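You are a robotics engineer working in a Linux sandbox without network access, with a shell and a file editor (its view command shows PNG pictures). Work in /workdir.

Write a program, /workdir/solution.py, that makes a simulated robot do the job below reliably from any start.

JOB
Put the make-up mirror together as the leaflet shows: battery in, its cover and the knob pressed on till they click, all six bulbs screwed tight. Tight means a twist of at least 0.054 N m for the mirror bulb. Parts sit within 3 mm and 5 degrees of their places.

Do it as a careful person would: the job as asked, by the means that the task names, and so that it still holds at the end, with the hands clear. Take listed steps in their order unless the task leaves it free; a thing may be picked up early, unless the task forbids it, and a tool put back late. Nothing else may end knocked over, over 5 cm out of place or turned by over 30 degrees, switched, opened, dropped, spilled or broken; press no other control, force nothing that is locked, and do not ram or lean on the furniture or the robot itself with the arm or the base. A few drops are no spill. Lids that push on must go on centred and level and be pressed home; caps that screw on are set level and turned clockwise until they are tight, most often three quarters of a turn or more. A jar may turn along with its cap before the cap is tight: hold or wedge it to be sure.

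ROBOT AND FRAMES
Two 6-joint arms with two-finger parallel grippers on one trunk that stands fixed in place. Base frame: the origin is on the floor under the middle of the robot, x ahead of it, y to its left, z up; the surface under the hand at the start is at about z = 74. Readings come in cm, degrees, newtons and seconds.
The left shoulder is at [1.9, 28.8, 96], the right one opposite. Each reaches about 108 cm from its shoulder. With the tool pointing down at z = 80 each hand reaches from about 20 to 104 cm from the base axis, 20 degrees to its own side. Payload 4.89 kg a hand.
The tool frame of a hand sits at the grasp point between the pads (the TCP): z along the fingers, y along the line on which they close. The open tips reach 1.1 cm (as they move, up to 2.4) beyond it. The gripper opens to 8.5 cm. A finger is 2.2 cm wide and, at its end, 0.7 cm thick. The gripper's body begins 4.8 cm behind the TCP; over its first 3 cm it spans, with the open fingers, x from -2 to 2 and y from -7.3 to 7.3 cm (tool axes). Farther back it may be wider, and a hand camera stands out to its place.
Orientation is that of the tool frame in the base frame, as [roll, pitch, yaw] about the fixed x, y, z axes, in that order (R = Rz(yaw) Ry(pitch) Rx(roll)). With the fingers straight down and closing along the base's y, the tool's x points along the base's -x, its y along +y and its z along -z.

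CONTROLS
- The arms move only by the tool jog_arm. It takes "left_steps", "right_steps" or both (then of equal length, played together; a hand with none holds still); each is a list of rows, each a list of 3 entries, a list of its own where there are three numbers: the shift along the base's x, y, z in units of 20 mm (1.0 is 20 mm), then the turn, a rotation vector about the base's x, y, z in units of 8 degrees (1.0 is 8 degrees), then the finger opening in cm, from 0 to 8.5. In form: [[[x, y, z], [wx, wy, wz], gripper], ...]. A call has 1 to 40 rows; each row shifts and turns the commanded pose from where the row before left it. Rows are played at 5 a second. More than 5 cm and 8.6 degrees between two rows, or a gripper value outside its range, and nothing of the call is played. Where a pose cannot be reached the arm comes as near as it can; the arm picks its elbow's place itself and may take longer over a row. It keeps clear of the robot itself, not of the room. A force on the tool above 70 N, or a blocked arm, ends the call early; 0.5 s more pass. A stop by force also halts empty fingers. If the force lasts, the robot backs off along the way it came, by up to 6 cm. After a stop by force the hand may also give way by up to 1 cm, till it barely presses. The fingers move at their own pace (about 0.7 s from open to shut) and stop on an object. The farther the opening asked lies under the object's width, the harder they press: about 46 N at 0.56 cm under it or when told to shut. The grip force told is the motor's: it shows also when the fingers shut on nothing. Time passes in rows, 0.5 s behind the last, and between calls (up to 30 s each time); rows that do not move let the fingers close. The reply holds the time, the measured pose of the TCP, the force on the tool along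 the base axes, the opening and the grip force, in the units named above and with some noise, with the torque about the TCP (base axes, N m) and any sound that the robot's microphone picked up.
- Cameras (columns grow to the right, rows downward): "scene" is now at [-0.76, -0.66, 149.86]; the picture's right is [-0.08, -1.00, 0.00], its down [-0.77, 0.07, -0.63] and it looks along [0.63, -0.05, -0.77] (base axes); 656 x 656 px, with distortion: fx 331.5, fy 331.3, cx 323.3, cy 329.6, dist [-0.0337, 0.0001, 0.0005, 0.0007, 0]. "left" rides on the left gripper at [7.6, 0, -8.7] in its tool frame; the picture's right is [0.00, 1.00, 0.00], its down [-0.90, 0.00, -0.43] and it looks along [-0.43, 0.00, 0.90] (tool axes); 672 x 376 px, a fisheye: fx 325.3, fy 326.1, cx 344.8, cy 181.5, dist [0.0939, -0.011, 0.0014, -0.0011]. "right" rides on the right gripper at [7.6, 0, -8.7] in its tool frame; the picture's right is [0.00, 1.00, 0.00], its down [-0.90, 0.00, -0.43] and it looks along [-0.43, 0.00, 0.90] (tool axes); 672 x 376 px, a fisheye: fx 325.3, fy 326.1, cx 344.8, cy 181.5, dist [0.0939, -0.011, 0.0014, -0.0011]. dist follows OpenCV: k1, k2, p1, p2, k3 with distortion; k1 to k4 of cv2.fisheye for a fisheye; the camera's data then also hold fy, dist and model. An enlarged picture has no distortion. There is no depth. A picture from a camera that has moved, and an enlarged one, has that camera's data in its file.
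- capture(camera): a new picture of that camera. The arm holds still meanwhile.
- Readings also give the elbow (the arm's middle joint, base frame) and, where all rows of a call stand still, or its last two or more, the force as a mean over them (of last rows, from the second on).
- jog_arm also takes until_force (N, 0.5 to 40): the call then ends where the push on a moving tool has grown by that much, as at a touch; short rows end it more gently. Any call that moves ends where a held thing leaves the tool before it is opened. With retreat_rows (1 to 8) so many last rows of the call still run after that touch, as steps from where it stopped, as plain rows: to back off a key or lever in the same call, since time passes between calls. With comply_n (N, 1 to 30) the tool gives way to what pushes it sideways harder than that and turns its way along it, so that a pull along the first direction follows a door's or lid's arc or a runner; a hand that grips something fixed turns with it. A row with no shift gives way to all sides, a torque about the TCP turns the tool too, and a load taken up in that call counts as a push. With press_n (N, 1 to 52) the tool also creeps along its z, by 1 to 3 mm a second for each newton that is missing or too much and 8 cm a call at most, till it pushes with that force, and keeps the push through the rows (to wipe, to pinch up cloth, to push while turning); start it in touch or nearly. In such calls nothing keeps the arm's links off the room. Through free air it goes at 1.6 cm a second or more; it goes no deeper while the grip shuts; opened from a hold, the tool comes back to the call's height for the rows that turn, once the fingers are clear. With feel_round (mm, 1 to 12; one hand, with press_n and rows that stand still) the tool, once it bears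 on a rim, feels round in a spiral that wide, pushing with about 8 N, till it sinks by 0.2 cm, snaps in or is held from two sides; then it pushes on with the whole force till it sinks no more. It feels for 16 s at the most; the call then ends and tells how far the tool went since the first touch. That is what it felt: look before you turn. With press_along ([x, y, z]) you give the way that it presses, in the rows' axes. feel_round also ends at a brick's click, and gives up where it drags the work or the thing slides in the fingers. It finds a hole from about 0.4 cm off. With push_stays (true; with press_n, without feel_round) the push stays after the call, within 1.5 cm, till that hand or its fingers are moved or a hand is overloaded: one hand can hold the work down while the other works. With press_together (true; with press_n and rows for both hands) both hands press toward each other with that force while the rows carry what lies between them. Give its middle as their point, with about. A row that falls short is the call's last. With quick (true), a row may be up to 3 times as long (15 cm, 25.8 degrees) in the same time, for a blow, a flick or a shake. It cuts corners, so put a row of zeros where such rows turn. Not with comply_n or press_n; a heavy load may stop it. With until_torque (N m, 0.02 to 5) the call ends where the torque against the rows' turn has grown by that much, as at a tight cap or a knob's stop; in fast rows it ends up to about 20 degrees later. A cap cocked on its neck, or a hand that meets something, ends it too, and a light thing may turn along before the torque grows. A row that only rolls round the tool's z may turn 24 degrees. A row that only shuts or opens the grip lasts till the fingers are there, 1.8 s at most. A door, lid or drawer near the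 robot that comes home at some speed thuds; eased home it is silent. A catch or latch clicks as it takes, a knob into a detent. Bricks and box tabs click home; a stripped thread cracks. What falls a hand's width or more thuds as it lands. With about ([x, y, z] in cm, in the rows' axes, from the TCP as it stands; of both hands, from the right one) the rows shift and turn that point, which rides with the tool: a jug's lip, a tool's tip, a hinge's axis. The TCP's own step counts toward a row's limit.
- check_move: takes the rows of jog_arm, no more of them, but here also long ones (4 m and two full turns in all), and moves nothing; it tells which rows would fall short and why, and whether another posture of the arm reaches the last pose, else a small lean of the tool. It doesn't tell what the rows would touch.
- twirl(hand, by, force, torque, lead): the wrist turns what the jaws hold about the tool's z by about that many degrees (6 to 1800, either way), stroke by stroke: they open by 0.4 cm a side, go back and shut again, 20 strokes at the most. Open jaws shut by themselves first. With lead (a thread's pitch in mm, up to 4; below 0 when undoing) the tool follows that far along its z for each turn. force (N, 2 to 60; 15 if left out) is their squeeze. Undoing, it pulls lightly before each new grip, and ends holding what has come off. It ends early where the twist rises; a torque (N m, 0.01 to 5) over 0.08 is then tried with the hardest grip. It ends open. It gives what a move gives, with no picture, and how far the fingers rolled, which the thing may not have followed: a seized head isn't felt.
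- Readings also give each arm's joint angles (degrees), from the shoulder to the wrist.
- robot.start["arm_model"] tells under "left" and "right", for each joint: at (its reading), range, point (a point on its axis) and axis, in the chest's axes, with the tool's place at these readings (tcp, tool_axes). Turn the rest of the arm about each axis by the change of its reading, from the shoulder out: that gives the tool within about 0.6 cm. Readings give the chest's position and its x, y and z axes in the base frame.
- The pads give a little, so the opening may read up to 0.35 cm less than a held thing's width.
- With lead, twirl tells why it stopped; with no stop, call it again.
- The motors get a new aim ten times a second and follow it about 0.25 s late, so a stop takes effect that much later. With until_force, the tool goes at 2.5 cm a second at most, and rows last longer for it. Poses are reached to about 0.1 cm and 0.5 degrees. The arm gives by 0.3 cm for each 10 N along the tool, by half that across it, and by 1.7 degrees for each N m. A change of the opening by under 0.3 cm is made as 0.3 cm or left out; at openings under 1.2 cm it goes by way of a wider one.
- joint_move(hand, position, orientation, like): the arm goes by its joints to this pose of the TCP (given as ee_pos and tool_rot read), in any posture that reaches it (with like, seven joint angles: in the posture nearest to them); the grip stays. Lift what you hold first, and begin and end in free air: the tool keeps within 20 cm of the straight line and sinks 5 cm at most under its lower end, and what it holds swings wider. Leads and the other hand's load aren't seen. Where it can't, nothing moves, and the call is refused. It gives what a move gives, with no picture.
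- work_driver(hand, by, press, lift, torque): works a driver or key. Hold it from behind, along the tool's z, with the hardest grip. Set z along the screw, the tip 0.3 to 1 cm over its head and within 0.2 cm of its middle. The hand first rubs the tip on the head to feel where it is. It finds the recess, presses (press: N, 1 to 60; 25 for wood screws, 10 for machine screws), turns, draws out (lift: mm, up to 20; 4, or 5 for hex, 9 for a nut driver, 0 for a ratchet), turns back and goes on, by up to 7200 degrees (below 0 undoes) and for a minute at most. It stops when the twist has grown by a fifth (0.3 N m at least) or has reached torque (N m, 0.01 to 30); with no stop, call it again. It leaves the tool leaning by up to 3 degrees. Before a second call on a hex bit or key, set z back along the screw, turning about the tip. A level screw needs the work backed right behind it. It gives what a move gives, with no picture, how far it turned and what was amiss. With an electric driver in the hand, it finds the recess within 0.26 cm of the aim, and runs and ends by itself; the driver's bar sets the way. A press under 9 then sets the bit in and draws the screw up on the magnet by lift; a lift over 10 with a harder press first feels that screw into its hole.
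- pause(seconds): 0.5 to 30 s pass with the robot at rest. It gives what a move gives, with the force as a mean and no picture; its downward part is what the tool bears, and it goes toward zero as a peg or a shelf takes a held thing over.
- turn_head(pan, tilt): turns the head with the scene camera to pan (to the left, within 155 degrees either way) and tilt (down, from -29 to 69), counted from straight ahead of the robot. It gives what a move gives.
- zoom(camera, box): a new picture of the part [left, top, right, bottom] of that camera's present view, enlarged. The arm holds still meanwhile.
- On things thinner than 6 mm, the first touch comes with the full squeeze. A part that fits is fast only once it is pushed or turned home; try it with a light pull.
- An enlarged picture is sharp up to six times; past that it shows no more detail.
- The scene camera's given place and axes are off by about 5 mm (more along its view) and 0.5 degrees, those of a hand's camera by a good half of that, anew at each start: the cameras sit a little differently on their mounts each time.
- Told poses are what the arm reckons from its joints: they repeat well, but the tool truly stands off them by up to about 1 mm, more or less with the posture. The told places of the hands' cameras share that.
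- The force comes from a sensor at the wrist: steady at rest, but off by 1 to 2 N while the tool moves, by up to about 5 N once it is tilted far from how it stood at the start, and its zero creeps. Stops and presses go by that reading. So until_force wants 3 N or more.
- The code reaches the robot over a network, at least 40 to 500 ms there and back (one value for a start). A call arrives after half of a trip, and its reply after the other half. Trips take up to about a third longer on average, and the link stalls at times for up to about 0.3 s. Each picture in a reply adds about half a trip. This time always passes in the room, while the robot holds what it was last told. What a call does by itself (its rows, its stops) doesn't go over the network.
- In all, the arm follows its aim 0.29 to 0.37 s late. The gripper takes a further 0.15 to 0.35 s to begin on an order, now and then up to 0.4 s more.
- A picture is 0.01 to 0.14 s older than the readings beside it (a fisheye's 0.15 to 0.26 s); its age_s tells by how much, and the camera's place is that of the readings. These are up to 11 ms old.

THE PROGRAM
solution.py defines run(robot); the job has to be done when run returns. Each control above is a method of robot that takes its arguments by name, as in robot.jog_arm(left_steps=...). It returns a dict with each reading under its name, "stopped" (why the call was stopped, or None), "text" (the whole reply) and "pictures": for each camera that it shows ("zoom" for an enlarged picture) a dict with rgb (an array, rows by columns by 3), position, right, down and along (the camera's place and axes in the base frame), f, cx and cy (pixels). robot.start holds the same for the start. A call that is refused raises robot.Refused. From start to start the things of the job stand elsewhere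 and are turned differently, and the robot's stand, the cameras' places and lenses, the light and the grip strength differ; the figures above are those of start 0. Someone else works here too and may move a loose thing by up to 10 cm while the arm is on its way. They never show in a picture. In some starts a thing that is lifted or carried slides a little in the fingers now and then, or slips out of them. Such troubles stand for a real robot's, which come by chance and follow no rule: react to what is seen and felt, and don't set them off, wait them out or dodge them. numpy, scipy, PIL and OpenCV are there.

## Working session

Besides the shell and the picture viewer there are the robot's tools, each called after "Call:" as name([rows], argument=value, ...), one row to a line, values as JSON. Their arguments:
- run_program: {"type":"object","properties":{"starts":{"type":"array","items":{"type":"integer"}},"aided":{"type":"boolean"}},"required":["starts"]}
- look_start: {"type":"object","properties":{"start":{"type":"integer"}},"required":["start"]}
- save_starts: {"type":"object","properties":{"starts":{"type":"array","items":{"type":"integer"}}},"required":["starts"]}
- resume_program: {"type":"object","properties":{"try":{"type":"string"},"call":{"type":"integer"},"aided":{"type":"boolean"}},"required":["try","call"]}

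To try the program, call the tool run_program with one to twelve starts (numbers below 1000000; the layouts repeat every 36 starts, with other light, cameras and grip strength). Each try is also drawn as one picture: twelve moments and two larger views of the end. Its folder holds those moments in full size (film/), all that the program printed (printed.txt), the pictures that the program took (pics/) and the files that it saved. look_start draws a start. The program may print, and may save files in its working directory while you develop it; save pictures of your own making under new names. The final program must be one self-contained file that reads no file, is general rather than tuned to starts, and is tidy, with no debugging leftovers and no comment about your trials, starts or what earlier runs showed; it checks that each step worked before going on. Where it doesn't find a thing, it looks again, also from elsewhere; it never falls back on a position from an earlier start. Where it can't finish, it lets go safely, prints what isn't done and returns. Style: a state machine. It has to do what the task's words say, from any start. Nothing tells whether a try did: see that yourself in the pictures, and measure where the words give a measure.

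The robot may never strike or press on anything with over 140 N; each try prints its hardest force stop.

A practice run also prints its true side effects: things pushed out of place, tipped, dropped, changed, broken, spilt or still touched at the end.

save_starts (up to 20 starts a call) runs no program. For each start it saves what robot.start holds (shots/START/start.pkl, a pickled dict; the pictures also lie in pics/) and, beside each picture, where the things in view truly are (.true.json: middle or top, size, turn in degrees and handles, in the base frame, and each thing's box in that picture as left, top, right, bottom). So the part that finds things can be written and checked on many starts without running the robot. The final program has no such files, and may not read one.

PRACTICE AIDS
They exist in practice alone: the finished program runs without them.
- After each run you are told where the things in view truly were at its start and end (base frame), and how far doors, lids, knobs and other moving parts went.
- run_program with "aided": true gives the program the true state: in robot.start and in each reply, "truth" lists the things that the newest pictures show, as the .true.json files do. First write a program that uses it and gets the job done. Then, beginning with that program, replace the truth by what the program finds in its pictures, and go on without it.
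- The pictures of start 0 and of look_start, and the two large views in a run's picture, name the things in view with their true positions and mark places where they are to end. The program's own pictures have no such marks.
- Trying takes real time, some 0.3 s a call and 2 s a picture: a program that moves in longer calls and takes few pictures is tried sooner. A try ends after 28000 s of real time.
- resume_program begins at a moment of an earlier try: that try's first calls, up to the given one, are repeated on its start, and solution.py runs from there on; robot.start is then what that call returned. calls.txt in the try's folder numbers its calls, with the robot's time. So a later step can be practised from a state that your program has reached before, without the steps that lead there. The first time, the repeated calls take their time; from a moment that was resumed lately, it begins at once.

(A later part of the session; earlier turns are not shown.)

Call:
run_program(starts=[20,21,22,23,24,25,26,27,28,29,30,31], aided=false)

```text
start 20: the program ran to its end; ended at 1606 s after 582 calls; force stops 0; side effects: none; picture: runs/030_start20/film.png
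truly, at the start (base frame, cm): mirror battery middle [59.6, 12.4, 75.8], turned 142.0 degrees; mirror frame middle [97.2, 33.6, 78.7], turned -135.0 degrees; battery cover middle [46.8, -0.8, 76.0], turned -92.0 degrees; dimmer knob middle [75.0, 23.0, 75.6], turned -19.0 degrees; mirror bulb middle [73.6, 17.3, 76.5], turned -126.0 degrees; mirror bulb middle [51.9, -25.6, 75.7], turned -135.0 degrees; mirror bulb middle [55.1, -10.9, 75.7], turned 80.0 degrees; mirror bulb middle [74.1, -18.3, 75.7], turned 82.0 degrees; mirror bulb middle [71.0, -10.6, 76.5], turned 118.0 degrees; mirror bulb middle [56.3, 2.8, 76.5], turned -30.0 degrees; mirror parts board middle [81.0, 16.6, 76.0], turned -135.0 degrees; mirror foot middle [83.1, 13.1, 77.4], turned -135.0 degrees
truly, at the end (base frame, cm): mirror frame middle [84.8, 11.2, 91.4], turned -135.0 degrees; battery cover middle [83.8, 17.9, 77.7], turned -135.0 degrees; dimmer knob middle [76.7, 10.9, 77.5], turned -34.0 degrees; mirror bulb middle [88.1, 18.7, 87.0], turned -133.0 degrees; mirror bulb middle [77.2, 8.1, 94.8], turned -135.0 degrees; mirror bulb middle [87.8, 19.0, 102.6], turned 50.0 degrees; mirror bulb middle [87.9, 18.8, 94.8], turned 47.0 degrees; mirror bulb middle [77.0, 8.2, 102.6], turned -134.0 degrees; mirror bulb middle [77.3, 7.9, 87.0], turned -134.0 degrees
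The mirror is put together.

start 21: the program ran to its end; ended at 1727 s after 578 calls; force stops 0; side effects: none; picture: runs/030_start21/film.png
truly, at the start (base frame, cm): mirror battery middle [70.9, 9.4, 75.8], turned 155.0 degrees; mirror frame middle [100.8, 23.0, 78.7], turned -135.0 degrees; battery cover middle [57.6, -7.4, 76.0], turned -135.0 degrees; dimmer knob middle [54.0, -0.7, 75.3], turned 37.0 degrees; mirror bulb middle [74.2, -7.1, 77.8], turned -135.0 degrees; mirror bulb middle [76.1, -37.7, 75.5], turned 92.0 degrees; mirror bulb middle [60.8, -14.0, 76.5], turned -135.0 degrees; mirror bulb middle [79.9, -25.5, 75.7], turned -75.0 degrees; mirror bulb middle [54.1, -14.5, 76.5], turned 7.0 degrees; mirror bulb middle [56.5, -20.5, 75.7], turned 164.0 degrees; mirror parts board middle [84.5, 6.0, 76.0], turned -135.0 degrees; mirror foot middle [86.6, 2.5, 77.4], turned -135.0 degrees
truly, at the end (base frame, cm): mirror frame middle [88.5, 0.7, 91.4], turned -135.0 degrees; battery cover middle [87.4, 7.4, 77.7], turned -135.0 degrees; dimmer knob middle [80.3, 0.3, 77.5], turned -53.0 degrees; mirror bulb middle [91.6, 8.3, 94.8], turned 36.0 degrees; mirror bulb middle [91.4, 8.5, 102.6], turned -133.0 degrees; mirror bulb middle [81.0, -2.6, 87.0], turned 13.0 degrees; mirror bulb middle [80.9, -2.4, 94.8], turned 45.0 degrees; mirror bulb middle [91.7, 8.2, 87.0], turned -130.0 degrees; mirror bulb middle [80.7, -2.3, 102.6], turned -152.0 degrees
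The mirror is put together.

start 22: the program ran to its end; ended at 755 s after 300 calls; force stops 0; side effects: none; picture: runs/030_start22/film.png
truly, at the start (base frame, cm): mirror battery middle [38.3, 39.1, 75.8], turned 88.0 degrees; mirror frame middle [45.0, 82.5, 78.7], turned -90.0 degrees; battery cover middle [60.7, 31.6, 76.0], turned 92.0 degrees; dimmer knob middle [31.5, 52.4, 75.6], turned -47.0 degrees; mirror bulb middle [39.0, 63.9, 76.5], turned 96.0 degrees; mirror bulb middle [54.9, 11.3, 75.7], turned -114.0 degrees; mirror bulb middle [48.0, 31.3, 76.5], turned 21.0 degrees; mirror bulb middle [64.5, 50.6, 75.7], turned 0.0 degrees; mirror bulb middle [45.4, 20.6, 75.7], turned -3.0 degrees; mirror bulb middle [53.5, 31.8, 76.5], turned 119.0 degrees
truly, at the end (base frame, cm): mirror frame middle [45.0, 82.5, 78.7], turned -90.0 degrees; battery cover middle [50.3, 60.6, 77.7], turned 91.0 degrees; dimmer knob middle [50.5, 50.6, 77.5], turned -56.0 degrees; mirror bulb middle [56.0, 42.5, 77.8], turned 36.0 degrees; mirror bulb middle [47.5, 27.6, 77.8], turned 2.0 degrees; mirror bulb middle [47.5, 42.4, 77.8], turned -158.0 degrees; mirror bulb middle [56.0, 35.0, 77.8], turned 57.0 degrees; mirror bulb middle [47.5, 35.0, 77.8], turned -126.0 degrees; mirror bulb middle [56.0, 27.5, 77.8], turned -93.0 degrees
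stand_bulbs: the bulb lies differently from what was planned for
stand_bulbs: the bulb is not where it was
place_foot: the left hand was stopped on its way: stopped in row 7 (left hand): the held thing left the tool; the commanded pose is now the measured one
recover: the foot is no longer held
survey: there is no free way for the left arm
survey: there is no free way for the left arm
survey: there is no free way for the left arm
survey: there is no free way for the left arm
survey: there is no free way for the left arm
survey: there is no free way for the left arm
survey: there is no free way for the left arm
survey: there is no free way for the left arm
survey: there is no free way for the left arm
survey: there is no free way for the left arm
survey: there is no free way for the left arm
survey: there is no free way for the left arm
survey: there is no free way for the left arm
survey: there is no free way for the left arm
survey: there is no free way for the left arm
survey: there is no free way for the left arm
survey: there is no free way for the left arm
survey: there is no free way for the left arm
survey: there is no free way for the left arm
survey: there is no free way for the left arm
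survey: there is no free way for the left arm
survey: there is no free way for the left arm
survey: there is no free way for the left arm
survey: there is no free way for the left arm
survey: there is no free way for the left arm
survey: there is no free way for the left arm
Not done: frame, bulb 1, bulb 2, bulb 3, bulb 4, bulb 5, bulb 6

start 23: the program ran to its end; ended at 1942 s after 655 calls; force stops 0; side effects: none; picture: runs/030_start23/film.png
truly, at the start (base frame, cm): mirror battery middle [35.5, 47.4, 75.8], turned 95.0 degrees; mirror frame middle [45.0, 82.5, 78.7], turned -90.0 degrees; battery cover middle [39.9, 27.9, 76.0], turned -10.0 degrees; mirror bulb middle [50.0, 44.5, 76.5], turned -92.0 degrees; mirror bulb middle [53.5, 25.1, 76.5], turned -104.0 degrees; mirror bulb middle [33.1, 20.8, 75.7], turned -21.0 degrees; mirror bulb middle [64.6, 33.2, 75.7], turned 41.0 degrees; mirror bulb middle [63.5, 25.2, 75.7], turned 80.0 degrees; mirror bulb middle [53.0, 31.6, 76.5], turned 144.0 degrees; mirror parts board middle [45.5, 59.0, 76.0], turned -90.0 degrees
truly, at the end (base frame, cm): mirror frame middle [51.6, 57.0, 91.4], turned -114.0 degrees; battery cover middle [48.2, 62.9, 77.7], turned 66.0 degrees; dimmer knob middle [44.1, 53.7, 77.5], turned -122.0 degrees; mirror bulb middle [52.0, 65.1, 87.0], turned 62.0 degrees; mirror bulb middle [45.5, 51.4, 102.6], turned -123.0 degrees; mirror bulb middle [45.6, 51.3, 94.8], turned -108.0 degrees; mirror bulb middle [51.6, 65.3, 102.6], turned -113.0 degrees; mirror bulb middle [45.8, 51.3, 87.0], turned -95.0 degrees; mirror bulb middle [51.8, 65.2, 94.8], turned -113.0 degrees
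stand_bulbs: the bulb lies differently: the fingers met something
stand_bulbs: the bulb lies differently from what was planned for
The mirror is put together.

start 24: the program ran to its end; ended at 2144 s after 728 calls; force stops 0; side effects: none; picture: runs/030_start24/film.png
truly, at the start (base frame, cm): mirror battery middle [28.6, -2.1, 75.8], turned 79.0 degrees; mirror frame middle [40.0, 42.5, 78.7], turned -90.0 degrees; battery cover middle [28.6, -15.9, 76.0], turned 69.0 degrees; dimmer knob middle [33.2, 19.5, 75.6], turned -50.0 degrees; mirror bulb middle [25.7, 17.2, 76.5], turned 141.0 degrees; mirror bulb middle [52.5, -10.6, 76.5], turned -155.0 degrees; mirror bulb middle [37.6, -15.1, 76.5], turned -98.0 degrees; mirror bulb middle [57.2, 22.0, 76.0], turned 28.0 degrees; mirror bulb middle [48.1, -11.0, 76.5], turned -9.0 degrees; mirror bulb middle [54.7, -18.1, 75.7], turned -149.0 degrees; mirror leaflet middle [70.5, 19.0, 87.3], turned -90.0 degrees; mirror foot middle [44.5, 18.0, 77.4], turned -90.0 degrees; mirror parts board middle [40.5, 19.0, 76.0], turned -90.0 degrees
truly, at the end (base frame, cm): mirror frame middle [50.7, 16.0, 91.4], turned -90.0 degrees; battery cover middle [45.2, 19.9, 77.7], turned 90.0 degrees; dimmer knob middle [45.2, 9.9, 77.5], turned -61.0 degrees; mirror bulb middle [47.8, 23.6, 87.0], turned -89.0 degrees; mirror bulb middle [47.5, 8.4, 94.8], turned 91.0 degrees; mirror bulb middle [47.5, 23.6, 94.8], turned 89.0 degrees; mirror bulb middle [47.8, 8.4, 87.0], turned -88.0 degrees; mirror bulb middle [47.3, 8.4, 102.6], turned 90.0 degrees; mirror bulb middle [47.3, 23.6, 102.6], turned -91.0 degrees
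stand_bulbs: the bulb lies differently from what was planned for
stand_bulbs: the bulb is no longer held
stand_bulbs: the bulb did not stay in its place
stand_bulbs: the bulb lies differently from what was planned for
stand_bulbs: the bulb lies differently from what was planned for
The mirror is put together.

start 25: the program ran to its end; ended at 1666 s after 571 calls; force stops 0; side effects: none; picture: runs/030_start25/film.png
truly, at the start (base frame, cm): mirror battery middle [57.9, 13.6, 75.8], turned -75.0 degrees; mirror frame middle [93.7, 30.0, 78.7], turned -135.0 degrees; battery cover middle [52.5, 3.2, 76.0], turned -99.0 degrees; dimmer knob middle [60.0, 0.3, 75.6], turned 125.0 degrees; mirror bulb middle [66.9, 12.2, 76.5], turned -144.0 degrees; mirror bulb middle [56.5, -20.0, 75.7], turned 14.0 degrees; mirror bulb middle [49.9, -8.5, 76.5], turned 164.0 degrees; mirror bulb middle [85.0, -1.4, 76.5], turned -68.0 degrees; mirror bulb middle [66.3, -19.2, 76.5], turned 65.0 degrees; mirror bulb middle [63.0, -26.1, 75.7], turned 139.0 degrees; mirror parts board middle [77.4, 13.1, 76.0], turned -135.0 degrees; mirror foot middle [79.6, 9.5, 77.4], turned -135.0 degrees
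truly, at the end (base frame, cm): mirror frame middle [81.5, 7.8, 91.4], turned -135.0 degrees; battery cover middle [80.3, 14.5, 77.7], turned -135.0 degrees; dimmer knob middle [73.3, 7.4, 77.5], turned 131.0 degrees; mirror bulb middle [73.9, 4.6, 94.8], turned -136.0 degrees; mirror bulb middle [84.4, 15.6, 102.6], turned 45.0 degrees; mirror bulb middle [74.0, 4.5, 87.0], turned -133.0 degrees; mirror bulb middle [84.7, 15.3, 87.0], turned 42.0 degrees; mirror bulb middle [73.7, 4.8, 102.6], turned -127.0 degrees; mirror bulb middle [84.6, 15.5, 94.8], turned 54.0 degrees
The mirror is put together.

start 26: the program ran to its end; ended at 1631 s after 583 calls; force stops 0; side effects: none; picture: runs/030_start26/film.png
truly, at the start (base frame, cm): mirror battery middle [73.5, 19.7, 75.8], turned 142.0 degrees; mirror frame middle [93.7, 30.0, 78.7], turned -135.0 degrees; battery cover middle [49.0, -4.9, 76.0], turned 6.0 degrees; dimmer knob middle [50.9, 7.3, 75.6], turned -33.0 degrees; mirror bulb middle [63.7, -0.7, 76.5], turned 71.0 degrees; mirror bulb middle [55.1, -28.5, 75.5], turned 64.0 degrees; mirror bulb middle [58.7, -8.6, 76.5], turned -127.0 degrees; mirror bulb middle [79.3, -6.1, 76.5], turned 106.0 degrees; mirror bulb middle [60.4, -14.3, 76.3], turned 168.0 degrees; mirror bulb middle [69.0, -17.0, 76.5], turned 84.0 degrees; mirror parts board middle [77.4, 13.1, 76.0], turned -135.0 degrees; mirror foot middle [79.6, 9.5, 77.4], turned -135.0 degrees
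truly, at the end (base frame, cm): mirror frame middle [81.4, 7.7, 91.4], turned -135.0 degrees; battery cover middle [80.3, 14.4, 77.7], turned 45.0 degrees; dimmer knob middle [73.2, 7.4, 77.5], turned -27.0 degrees; mirror bulb middle [73.9, 4.4, 87.0], turned -134.0 degrees; mirror bulb middle [73.7, 4.6, 94.8], turned 44.0 degrees; mirror bulb middle [84.6, 15.2, 87.0], turned 44.0 degrees; mirror bulb middle [73.6, 4.7, 102.6], turned -28.0 degrees; mirror bulb middle [84.5, 15.4, 94.8], turned -136.0 degrees; mirror bulb middle [84.3, 15.5, 102.6], turned 44.0 degrees
The mirror is put together.

start 27: the program ran to its end; ended at 1685 s after 581 calls; force stops 0; side effects: none; picture: runs/030_start27/film.png
truly, at the start (base frame, cm): mirror battery middle [65.7, -4.0, 75.8], turned 111.0 degrees; mirror frame middle [97.2, 19.4, 78.7], turned -135.0 degrees; battery cover middle [44.8, -14.7, 75.8], turned 35.0 degrees; dimmer knob middle [81.8, 21.8, 75.6], turned -148.0 degrees; mirror bulb middle [75.8, 10.2, 76.5], turned 5.0 degrees; mirror bulb middle [80.1, -32.6, 75.5], turned -173.0 degrees; mirror bulb middle [54.9, -17.9, 76.5], turned 168.0 degrees; mirror bulb middle [76.1, -20.6, 76.5], turned -35.0 degrees; mirror bulb middle [58.2, -26.9, 75.7], turned 152.0 degrees; mirror bulb middle [65.2, -32.7, 76.5], turned -15.0 degrees
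truly, at the end (base frame, cm): mirror frame middle [85.0, -2.9, 91.4], turned -135.0 degrees; battery cover middle [83.8, 3.8, 77.7], turned 45.0 degrees; dimmer knob middle [76.8, -3.2, 77.5], turned -163.0 degrees; mirror bulb middle [87.9, 4.9, 102.6], turned 46.0 degrees; mirror bulb middle [88.2, 4.6, 87.0], turned -135.0 degrees; mirror bulb middle [88.0, 4.8, 94.8], turned 49.0 degrees; mirror bulb middle [77.2, -5.8, 102.6], turned -134.0 degrees; mirror bulb middle [77.5, -6.1, 87.0], turned 44.0 degrees; mirror bulb middle [77.3, -6.0, 94.8], turned 52.0 degrees
The mirror is put together.

start 28: the program ran to its end; ended at 2559 s after 989 calls; force stops 1, the hardest at 70 N; side effects: vanity bulb2 on the floor; vanity bulb6 on the floor; vanity frame is still touched; picture: runs/030_start28/film.png
truly, at the start (base frame, cm): mirror battery middle [27.4, 2.2, 75.8], turned -168.0 degrees; mirror frame middle [40.0, 42.5, 78.7], turned -90.0 degrees; battery cover middle [27.2, -6.8, 76.0], turned 3.0 degrees; dimmer knob middle [27.0, 9.0, 75.6], turned 163.0 degrees; mirror bulb middle [36.4, -1.8, 76.5], turned 54.0 degrees; mirror bulb middle [36.2, -19.5, 75.7], turned -31.0 degrees; mirror bulb middle [28.0, -18.0, 75.7], turned -145.0 degrees; mirror bulb middle [48.1, 3.1, 76.7], turned -173.0 degrees; mirror bulb middle [53.9, -28.1, 75.7], turned -50.0 degrees; mirror bulb middle [46.7, -7.9, 76.5], turned 173.0 degrees; mirror leaflet middle [70.8, 25.3, 87.3], turned -96.0 degrees; mirror foot middle [44.5, 18.0, 77.4], turned -90.0 degrees; mirror parts board middle [40.5, 19.0, 76.0], turned -90.0 degrees
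truly, at the end (base frame, cm): mirror frame middle [28.2, 7.3, 77.4], turned -130.0 degrees; battery cover middle [43.8, 18.2, 78.0], turned 82.0 degrees; dimmer knob middle [42.4, 8.3, 78.1], turned 172.0 degrees; mirror bulb middle [103.1, -15.6, 75.7], turned 173.0 degrees; mirror bulb middle [39.4, -14.3, 76.5], turned -23.0 degrees; mirror bulb middle [44.0, -9.9, 76.5], turned 47.0 degrees; mirror bulb middle [42.6, -5.0, 77.8], turned -138.0 degrees
raise_frame: the left hand was stopped on its way: stopped in row 8 (left hand): the held thing left the tool; the commanded pose is now the measured one
recover: the frame is no longer held
screw_bulbs: the bulb is not where it was
screw_bulbs: the bulb is not where it was
screw_bulbs: the bulb is not where it was
screw_bulbs: the bulb lies differently: the fingers met something
screw_bulbs: the bulb lies differently: the fingers met something
screw_bulbs: the bulb lies differently: the fingers met something
screw_bulbs: the bulb lies differently: the fingers met something
screw_bulbs: the bulb lies differently: the fingers met something
screw_bulbs: the bulb lies differently: the fingers met something
screw_bulbs: the bulb lies differently: the fingers met something
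screw_bulbs: the bulb lies differently: the fingers met something
screw_bulbs: the bulb lies differently: the fingers met something
screw_bulbs: the bulb lies differently: the fingers met something
screw_bulbs: the bulb is not where it was
screw_bulbs: the mirror is not where it was
recover: the left hand was stopped on its way: stopped in row 10 (left hand): the force on the tool passed its limit at 70 N (the readings are from after the stop); the commanded pose is now the measured one
recover: the bulb could not be brought into its place
recover: the bulb could not be brought into its place
recover: the bulb had to be set down
screw_bulbs: the mirror is not where it was
recover: the bulb could not be brought into its place
recover: the bulb could not be brought into its place
recover: the bulb could not be brought into its place
recover: the bulb had to be set down
screw_bulbs: the bulb is not where it was
screw_bulbs: the mirror is not where it was
screw_bulbs: the mirror is not where it was
screw_bulbs: the mirror is not where it was
Not done: bulb 1, bulb 2, bulb 3, bulb 4, bulb 5, bulb 6

start 29: the program ran to its end; ended at 2150 s after 827 calls; force stops 0; side effects: none; picture: runs/030_start29/film.png
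truly, at the start (base frame, cm): mirror battery middle [33.8, -9.8, 75.7], turned 3.0 degrees; mirror frame middle [50.0, 42.5, 78.7], turned -90.0 degrees; battery cover middle [41.2, -19.6, 75.7], turned 19.0 degrees; dimmer knob middle [39.9, 37.2, 75.6], turned -41.0 degrees; mirror bulb middle [48.5, 3.7, 76.5], turned 85.0 degrees; mirror bulb middle [47.7, -12.3, 76.5], turned -19.0 degrees; mirror bulb middle [74.6, -18.5, 75.5], turned 167.0 degrees; mirror bulb middle [65.4, 8.2, 76.5], turned -102.0 degrees; mirror bulb middle [65.5, -6.2, 76.5], turned -110.0 degrees; mirror bulb middle [54.5, -1.6, 76.5], turned 75.0 degrees; mirror foot middle [54.5, 18.0, 77.4], turned -90.0 degrees; mirror parts board middle [50.5, 19.0, 76.0], turned -90.0 degrees; mirror leaflet middle [80.5, 19.0, 87.3], turned -90.0 degrees
truly, at the end (base frame, cm): mirror frame middle [57.5, 18.0, 91.4], turned -90.0 degrees; battery cover middle [51.8, 22.1, 77.7], turned 89.0 degrees; dimmer knob middle [51.7, 12.1, 77.5], turned -102.0 degrees; mirror bulb middle [54.4, 25.6, 94.9], turned -88.0 degrees; mirror bulb middle [54.4, 10.4, 87.1], turned -90.0 degrees; mirror bulb middle [54.3, 25.6, 102.7], turned -90.0 degrees; mirror bulb middle [54.2, 10.4, 102.7], turned 92.0 degrees; mirror bulb middle [54.3, 10.4, 94.9], turned -93.0 degrees; mirror bulb middle [54.5, 25.6, 87.1], turned -91.0 degrees
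screw_bulbs: the bulb did not catch in its socket
The mirror is put together.

start 30: the program ran to its end; ended at 1687 s after 615 calls; force stops 0; side effects: none; picture: runs/030_start30/film.png
truly, at the start (base frame, cm): mirror battery middle [35.1, 3.1, 75.8], turned -137.0 degrees; mirror frame middle [50.0, 42.5, 78.7], turned -90.0 degrees; battery cover middle [45.6, -19.6, 75.7], turned 99.0 degrees; dimmer knob middle [42.9, 11.6, 75.6], turned 116.0 degrees; mirror bulb middle [37.7, 21.7, 76.5], turned 125.0 degrees; mirror bulb middle [55.8, -9.2, 76.5], turned 106.0 degrees; mirror bulb middle [41.3, -8.4, 76.5], turned -61.0 degrees; mirror bulb middle [66.3, 25.7, 76.5], turned 1.0 degrees; mirror bulb middle [63.8, -15.4, 76.5], turned 124.0 degrees; mirror bulb middle [58.6, -26.1, 75.5], turned 78.0 degrees; mirror leaflet middle [80.5, 19.0, 87.3], turned -90.0 degrees; mirror foot middle [54.5, 18.0, 77.4], turned -90.0 degrees; mirror parts board middle [50.5, 19.0, 76.0], turned -90.0 degrees
truly, at the end (base frame, cm): mirror frame middle [57.1, 18.0, 91.4], turned -90.0 degrees; battery cover middle [51.6, 22.0, 77.7], turned 90.0 degrees; dimmer knob middle [51.6, 12.0, 77.5], turned 126.0 degrees; mirror bulb middle [53.7, 25.6, 102.6], turned -90.0 degrees; mirror bulb middle [54.1, 10.4, 87.0], turned 91.0 degrees; mirror bulb middle [53.9, 10.4, 94.8], turned -91.0 degrees; mirror bulb middle [53.7, 10.4, 102.6], turned -85.0 degrees; mirror bulb middle [54.1, 25.6, 87.0], turned 90.0 degrees; mirror bulb middle [53.9, 25.6, 94.8], turned 82.0 degrees
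stand_bulbs: the bulb lies differently from what was planned for
The mirror is put together.

start 31: the program ran to its end; ended at 1702 s after 625 calls; force stops 0; side effects: none; picture: runs/030_start31/film.png
truly, at the start (base frame, cm): mirror battery middle [83.8, 18.4, 75.8], turned 59.0 degrees; mirror frame middle [107.8, 30.0, 78.7], turned -135.0 degrees; battery cover middle [67.1, -3.9, 76.0], turned -171.0 degrees; dimmer knob middle [75.2, 18.7, 75.6], turned -134.0 degrees; mirror bulb middle [75.3, 2.3, 76.5], turned 129.0 degrees; mirror bulb middle [62.1, 1.6, 76.5], turned -92.0 degrees; mirror bulb middle [71.8, -15.6, 76.5], turned 64.0 degrees; mirror bulb middle [82.3, -8.8, 76.5], turned -62.0 degrees; mirror bulb middle [77.7, -19.3, 76.6], turned -127.0 degrees; mirror bulb middle [90.0, -25.1, 75.7], turned 107.0 degrees
truly, at the end (base frame, cm): mirror frame middle [95.5, 7.8, 91.4], turned -135.0 degrees; battery cover middle [94.3, 14.5, 77.7], turned -135.0 degrees; dimmer knob middle [87.3, 7.4, 77.5], turned -153.0 degrees; mirror bulb middle [98.5, 15.4, 94.8], turned -136.0 degrees; mirror bulb middle [98.7, 15.3, 87.0], turned 42.0 degrees; mirror bulb middle [88.0, 4.5, 87.0], turned 39.0 degrees; mirror bulb middle [87.7, 4.8, 102.6], turned 46.0 degrees; mirror bulb middle [87.8, 4.6, 94.8], turned 45.0 degrees; mirror bulb middle [98.4, 15.6, 102.6], turned -135.0 degrees
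raise_frame: the frame lies differently from what was planned for
raise_frame: the frame cannot be reached
The mirror is put together.
```

View /workdir/runs/030_start22/film.png

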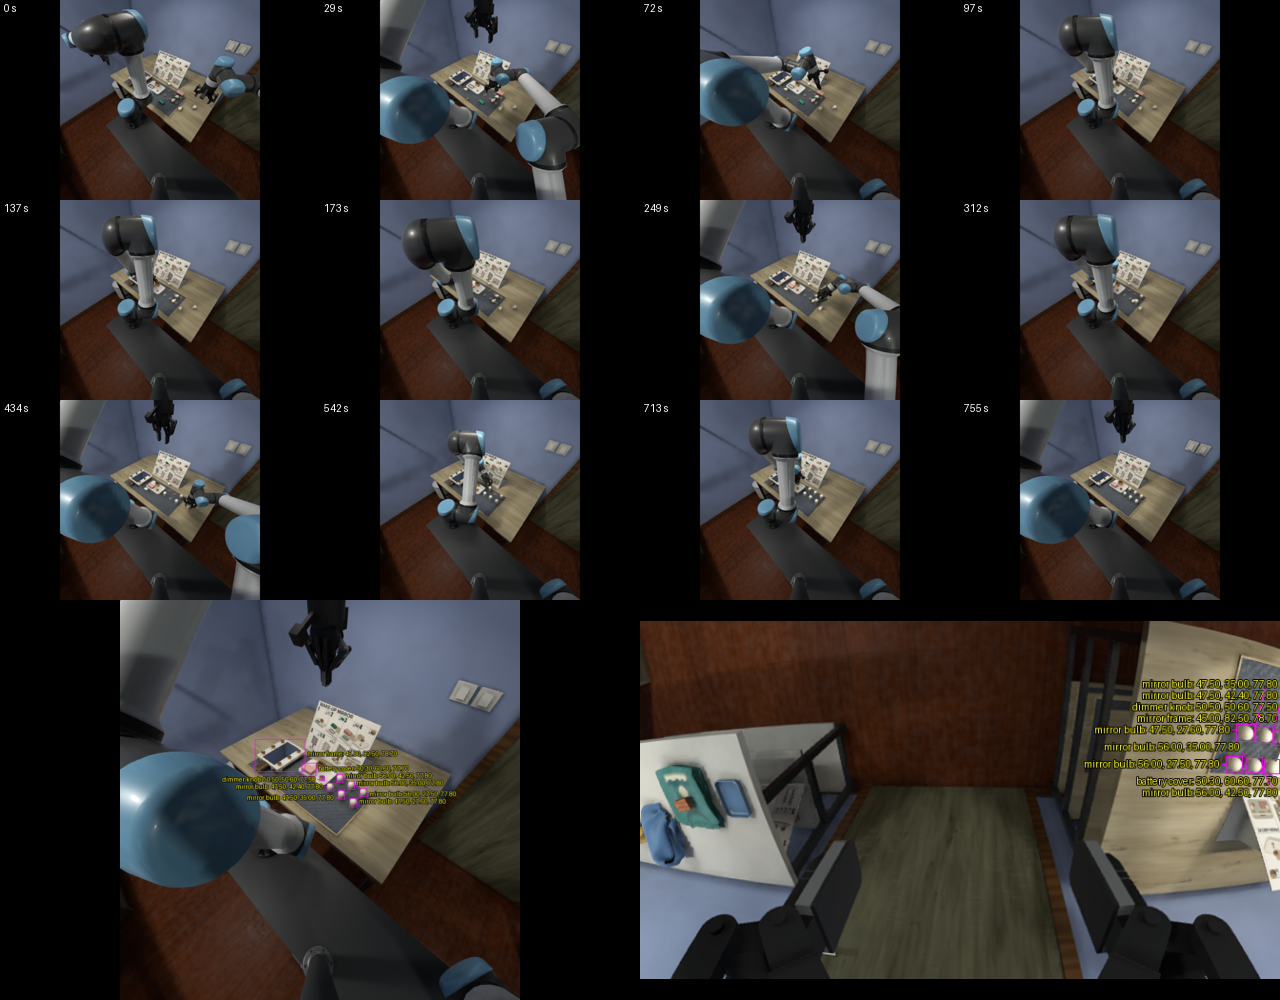

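View /workdir/runs/030_start28/film.png

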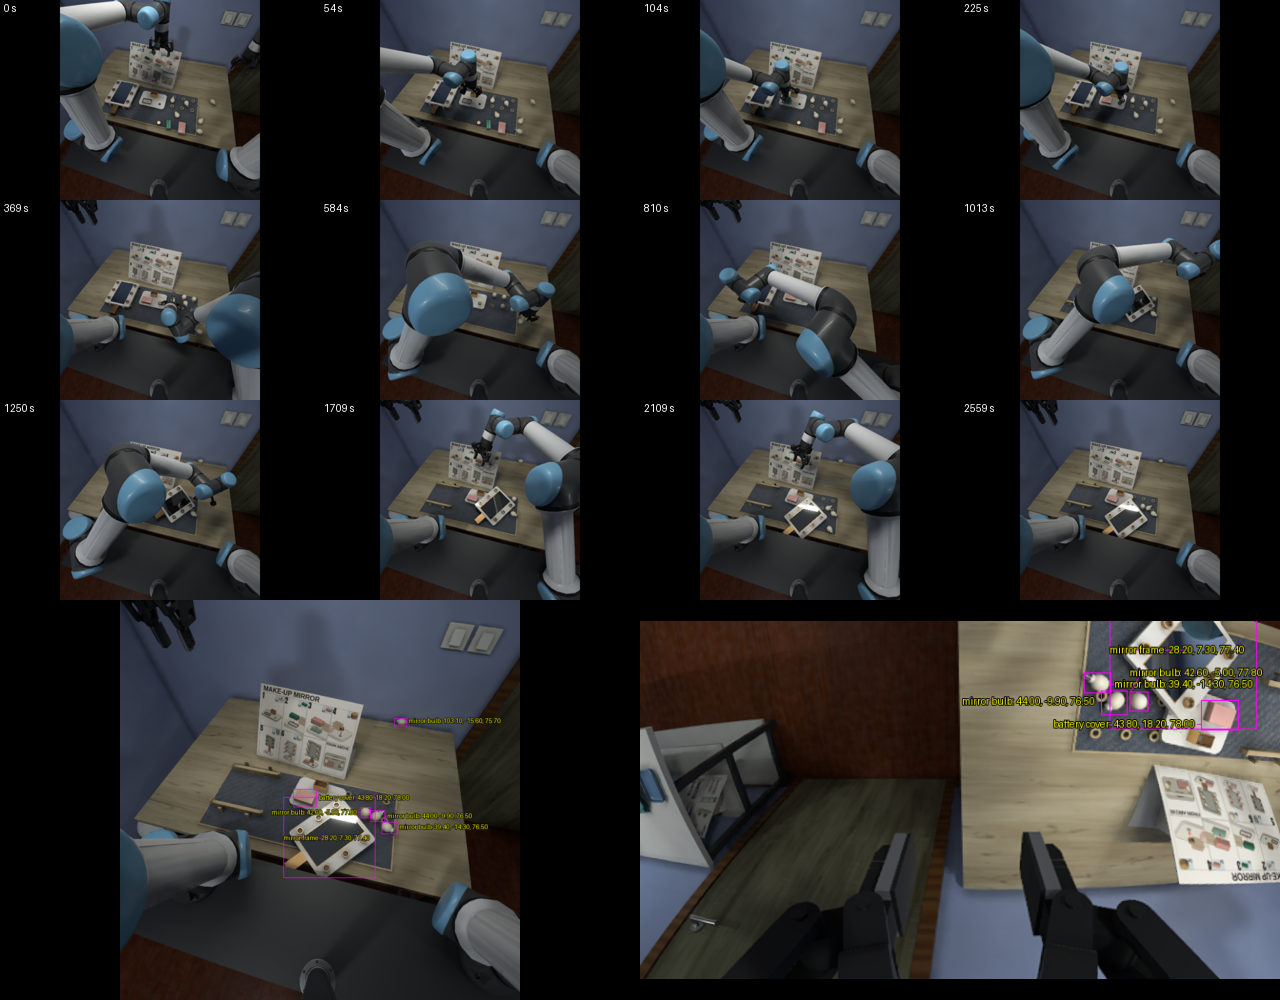

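```bash
cd /workdir && wc -l dev/src/*.py && cat dev/src/g_job.py
```

```text
   352 dev/src/a_geom.py
   182 dev/src/b_kit.py
   300 dev/src/c_plan.py
   355 dev/src/d_see.py
   203 dev/src/da_find.py
   126 dev/src/e_arms.py
   564 dev/src/f_work.py
   212 dev/src/g_job.py
  2294 total


# ---------------------------------------------------------------- the state machine

MOST_MOVES = 70
MOST_SETBACKS = 30


class Job:
    """Each state does one step and gives the state to go on with.

    A state whose work is done already just passes on, so after a setback the job runs through them anew.
    """

    def __init__(self, robot):
        self.worker = Worker(robot)
        self.scene = self.worker.scene
        self.views = []         # pictures from above, until the leaflet has been measured in them
        self.tries_to_free = 0

    def run(self):
        state, setbacks = self.locate, 0
        while state and setbacks < MOST_SETBACKS and self.worker.moves < MOST_MOVES:
            try:
                state = state()
            except Setback as setback:
                print(f'{state.__name__}: {setback}')
                note('SETBACK', state.__name__, setback)  # DEV
                state, setbacks = self.recover, setbacks + 1
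        self.finish()

    # -- states

    def locate(self):
        if not self.scene.things:
            self.views = self.worker.locate()
        return self.calibrate

    def calibrate(self):
        for hand in reversed(HANDS):
            if hand not in self.worker.calibrated:
                self.worker.calibrate(hand)
        return self.survey

    def survey(self):
        for thing in self.scene.things:
            if thing.lost:
                self.worker.find_again(thing)
        views = self.worker.survey()
        if self.views:
            for view in self.views:
                view.correct(self.worker.arms.mount_error[view.hand])
            self.scene.one('leaflet').pose, _ = find_leaflet(self.views + views, self.scene.one('board').pose)
            self.views = []
            note('things', items=[(t.kind, t.pose) for t in self.scene.things[1:]])  # DEV
        return self.insert_battery

    def insert_battery(self):
        return self.press_cover if self.seat('battery') else self.insert_battery

    def press_cover(self):
        return self.press_knob if self.seat('cover') and self.press('cover') else self.press_cover

    def press_knob(self):
        return self.stand_bulbs if self.seat('knob') and self.press('knob') else self.press_knob

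    def stand_bulbs(self):
        """Stands the bulbs in their rings, from where they can be taken end on, while the frame is out of the way."""
        scene = self.scene
        if scene.one('frame').place is None and scene.lying_bulbs():
            if (self.move_one_of(scene.lying_bulbs(), scene.standing_goals)
                    or self.shift_foot(scene.foot_place([0], FOOT_ASIDE, Scene.frees_a_bulb))):
                return self.stand_bulbs
        return self.place_foot

    def place_foot(self):
        """Measures the foot anew, and shifts it a little if the arms could not get at all sockets as it stands."""
        if self.scene.one('frame').place is None:
            self.worker.find_again(self.scene.one('foot'))
            self.shift_foot(self.scene.better_foot_place())
        return self.raise_frame

    def raise_frame(self):
        return self.screw_bulbs if self.seat('frame') else self.raise_frame

    def screw_bulbs(self):
        frame = self.scene.one('frame')
        for index in self.open_sockets():
            plan = self.scene.screwing(frame.pose, index)
            if plan is None:
                continue
            if self.scene.at(('socket', index)):
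                self.worker.tighten(index, plan)
            elif self.fetch_bulb(plan):
                self.worker.start_thread(index)
            return self.screw_bulbs
        return None

    def recover(self):
        """Empties the hand."""
        if self.worker.held:
            self.tries_to_free += 1
            self.worker.check_hold()
            if self.tries_to_free > 3:
                self.worker.set_down()
            self.worker.set_aside()
        self.tries_to_free = 0
        return self.locate

    def finish(self):
        """Lets go of everything, draws both arms back and tells what is not done."""
        for step in [self.recover] * 4 + [self.worker.park]:
            try:
                step()
            except Setback as setback:
                print(f'finish: {setback}')
        left = [kind for kind in SEAT if not self.is_done(kind)] + [f'bulb {i + 1}' for i in self.open_sockets()]
        print('Not done: ' + ', '.join(left) if left else 'The mirror is put together.')

    # -- what the states share

    def is_done(self, kind):
        thing = self.scene.one(kind)
        return thing is not None and thing.place == 'seat' and (thing.fast or kind in ('battery', 'frame'))

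    def open_sockets(self):
        bulbs = [self.scene.at(('socket', index)) for index in range(len(SOCKETS))]
        return [index for index, bulb in enumerate(bulbs) if bulb is None or not bulb.fast]

    def seat(self, kind):
        """Brings a part to its seat on the foot, or a step nearer to that; tells whether it is there."""
        thing = self.scene.one(kind)
        if thing is None:
            raise Setback(f'the {kind} was not found')
        goals_for = self.scene.righting_goals if tumbled(kind, thing.pose) else lambda _: self.scene.seat_goals(kind)
        if thing.place is None and not self.move_one_of([thing], goals_for):
            self.make_way(thing)
        return thing.place == 'seat'

    def press(self, kind):
        thing = self.scene.one(kind)
        if not thing.fast:
            self.worker.press(thing)
        return thing.fast

    def move_one_of(self, things, goals_for):
        """Takes the handiest of the things to one of its goals, or else to where that can be done from."""
        for parks in (PARKS[:1], PARKS[1:]):
            plans = [(self.scene.transfer(thing, goals_for(thing), parks=parks), thing) for thing in things]
            if any(plan for plan, _ in plans):
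                plan, thing = min((option for option in plans if option[0]), key=lambda option: option[0].cost)
                goals = goals_for(thing)
                self.worker.take(thing, plan)
                self.worker.put(goals)
                return True
        for thing in things:
            plan = self.scene.relay(thing, goals_for(thing))
            if plan:
                self.worker.take(thing, plan)
                self.worker.put([plan.goal])
                return True
        return False

    def shift_foot(self, goal):
        """Takes the foot to a goal, if there is one, and tells whether it did."""
        foot = self.scene.one('foot')
        if goal is None or not self.move_one_of([foot], lambda _: [goal]):
            return False
        foot.lost = True
        self.worker.find_again(foot)
        return True

    def make_way(self, thing):
        """Moves the nearest loose part away from a thing that no hand can get at."""
        def away(other):
            rings = self.scene.standing_goals(other) if other.kind == 'bulb' else []
            return rings or [goal for goal in self.scene.resting_goals(other) if distance(goal.pose, thing.pose) > 12]

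        loose = [other for other in self.scene.things if other.kind in COUNT and other is not thing
                 and other.place is None and distance(other.pose, thing.pose) < (20 if other.kind == 'bulb' else 12)]
        for other in sorted(loose, key=lambda other: distance(other.pose, thing.pose)):
            if self.move_one_of([other], away):
                return
        raise self.worker.lose(thing, 'cannot be reached')

    def fetch_bulb(self, screwing):
        """Takes a standing bulb with the hand that is to screw it in, or first brings one within its reach."""
        scene = self.scene

        def lifting(bulb, ring):
            source = bulb.pose if bulb.place == ('ring', ring) else scene.ring_pose(ring)
            return scene.transfer(bulb, scene.ring_goals([ring]), [screwing.hand], [screwing.park], source)

        spare = [bulb for bulb in scene.every('bulb') if bulb.place is None or bulb.place[0] == 'ring']
        if not spare:
            raise Setback('a bulb was not found')
        plans = [(lifting(bulb, bulb.place[1]), bulb) for bulb in spare if bulb.place]
        if any(plan for plan, _ in plans):
            plan, bulb = min((option for option in plans if option[0]), key=lambda option: option[0].cost)
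            self.worker.take(bulb, plan)
            return True
        handy = {bulb: [ring for ring in scene.free_rings(bulb) if lifting(bulb, ring)] for bulb in spare}
        if not self.move_one_of(spare, lambda bulb: scene.ring_goals(handy[bulb])):
            raise self.worker.lose(spare[0], 'cannot be reached')
        return False


def run(robot):
    note.start(robot); job = Job(robot); note.worker = job.worker; note.restore(job.worker)  # DEV
    try: return job.run()  # DEV
    finally: note.end()  # DEV
    Job(robot).run()
```

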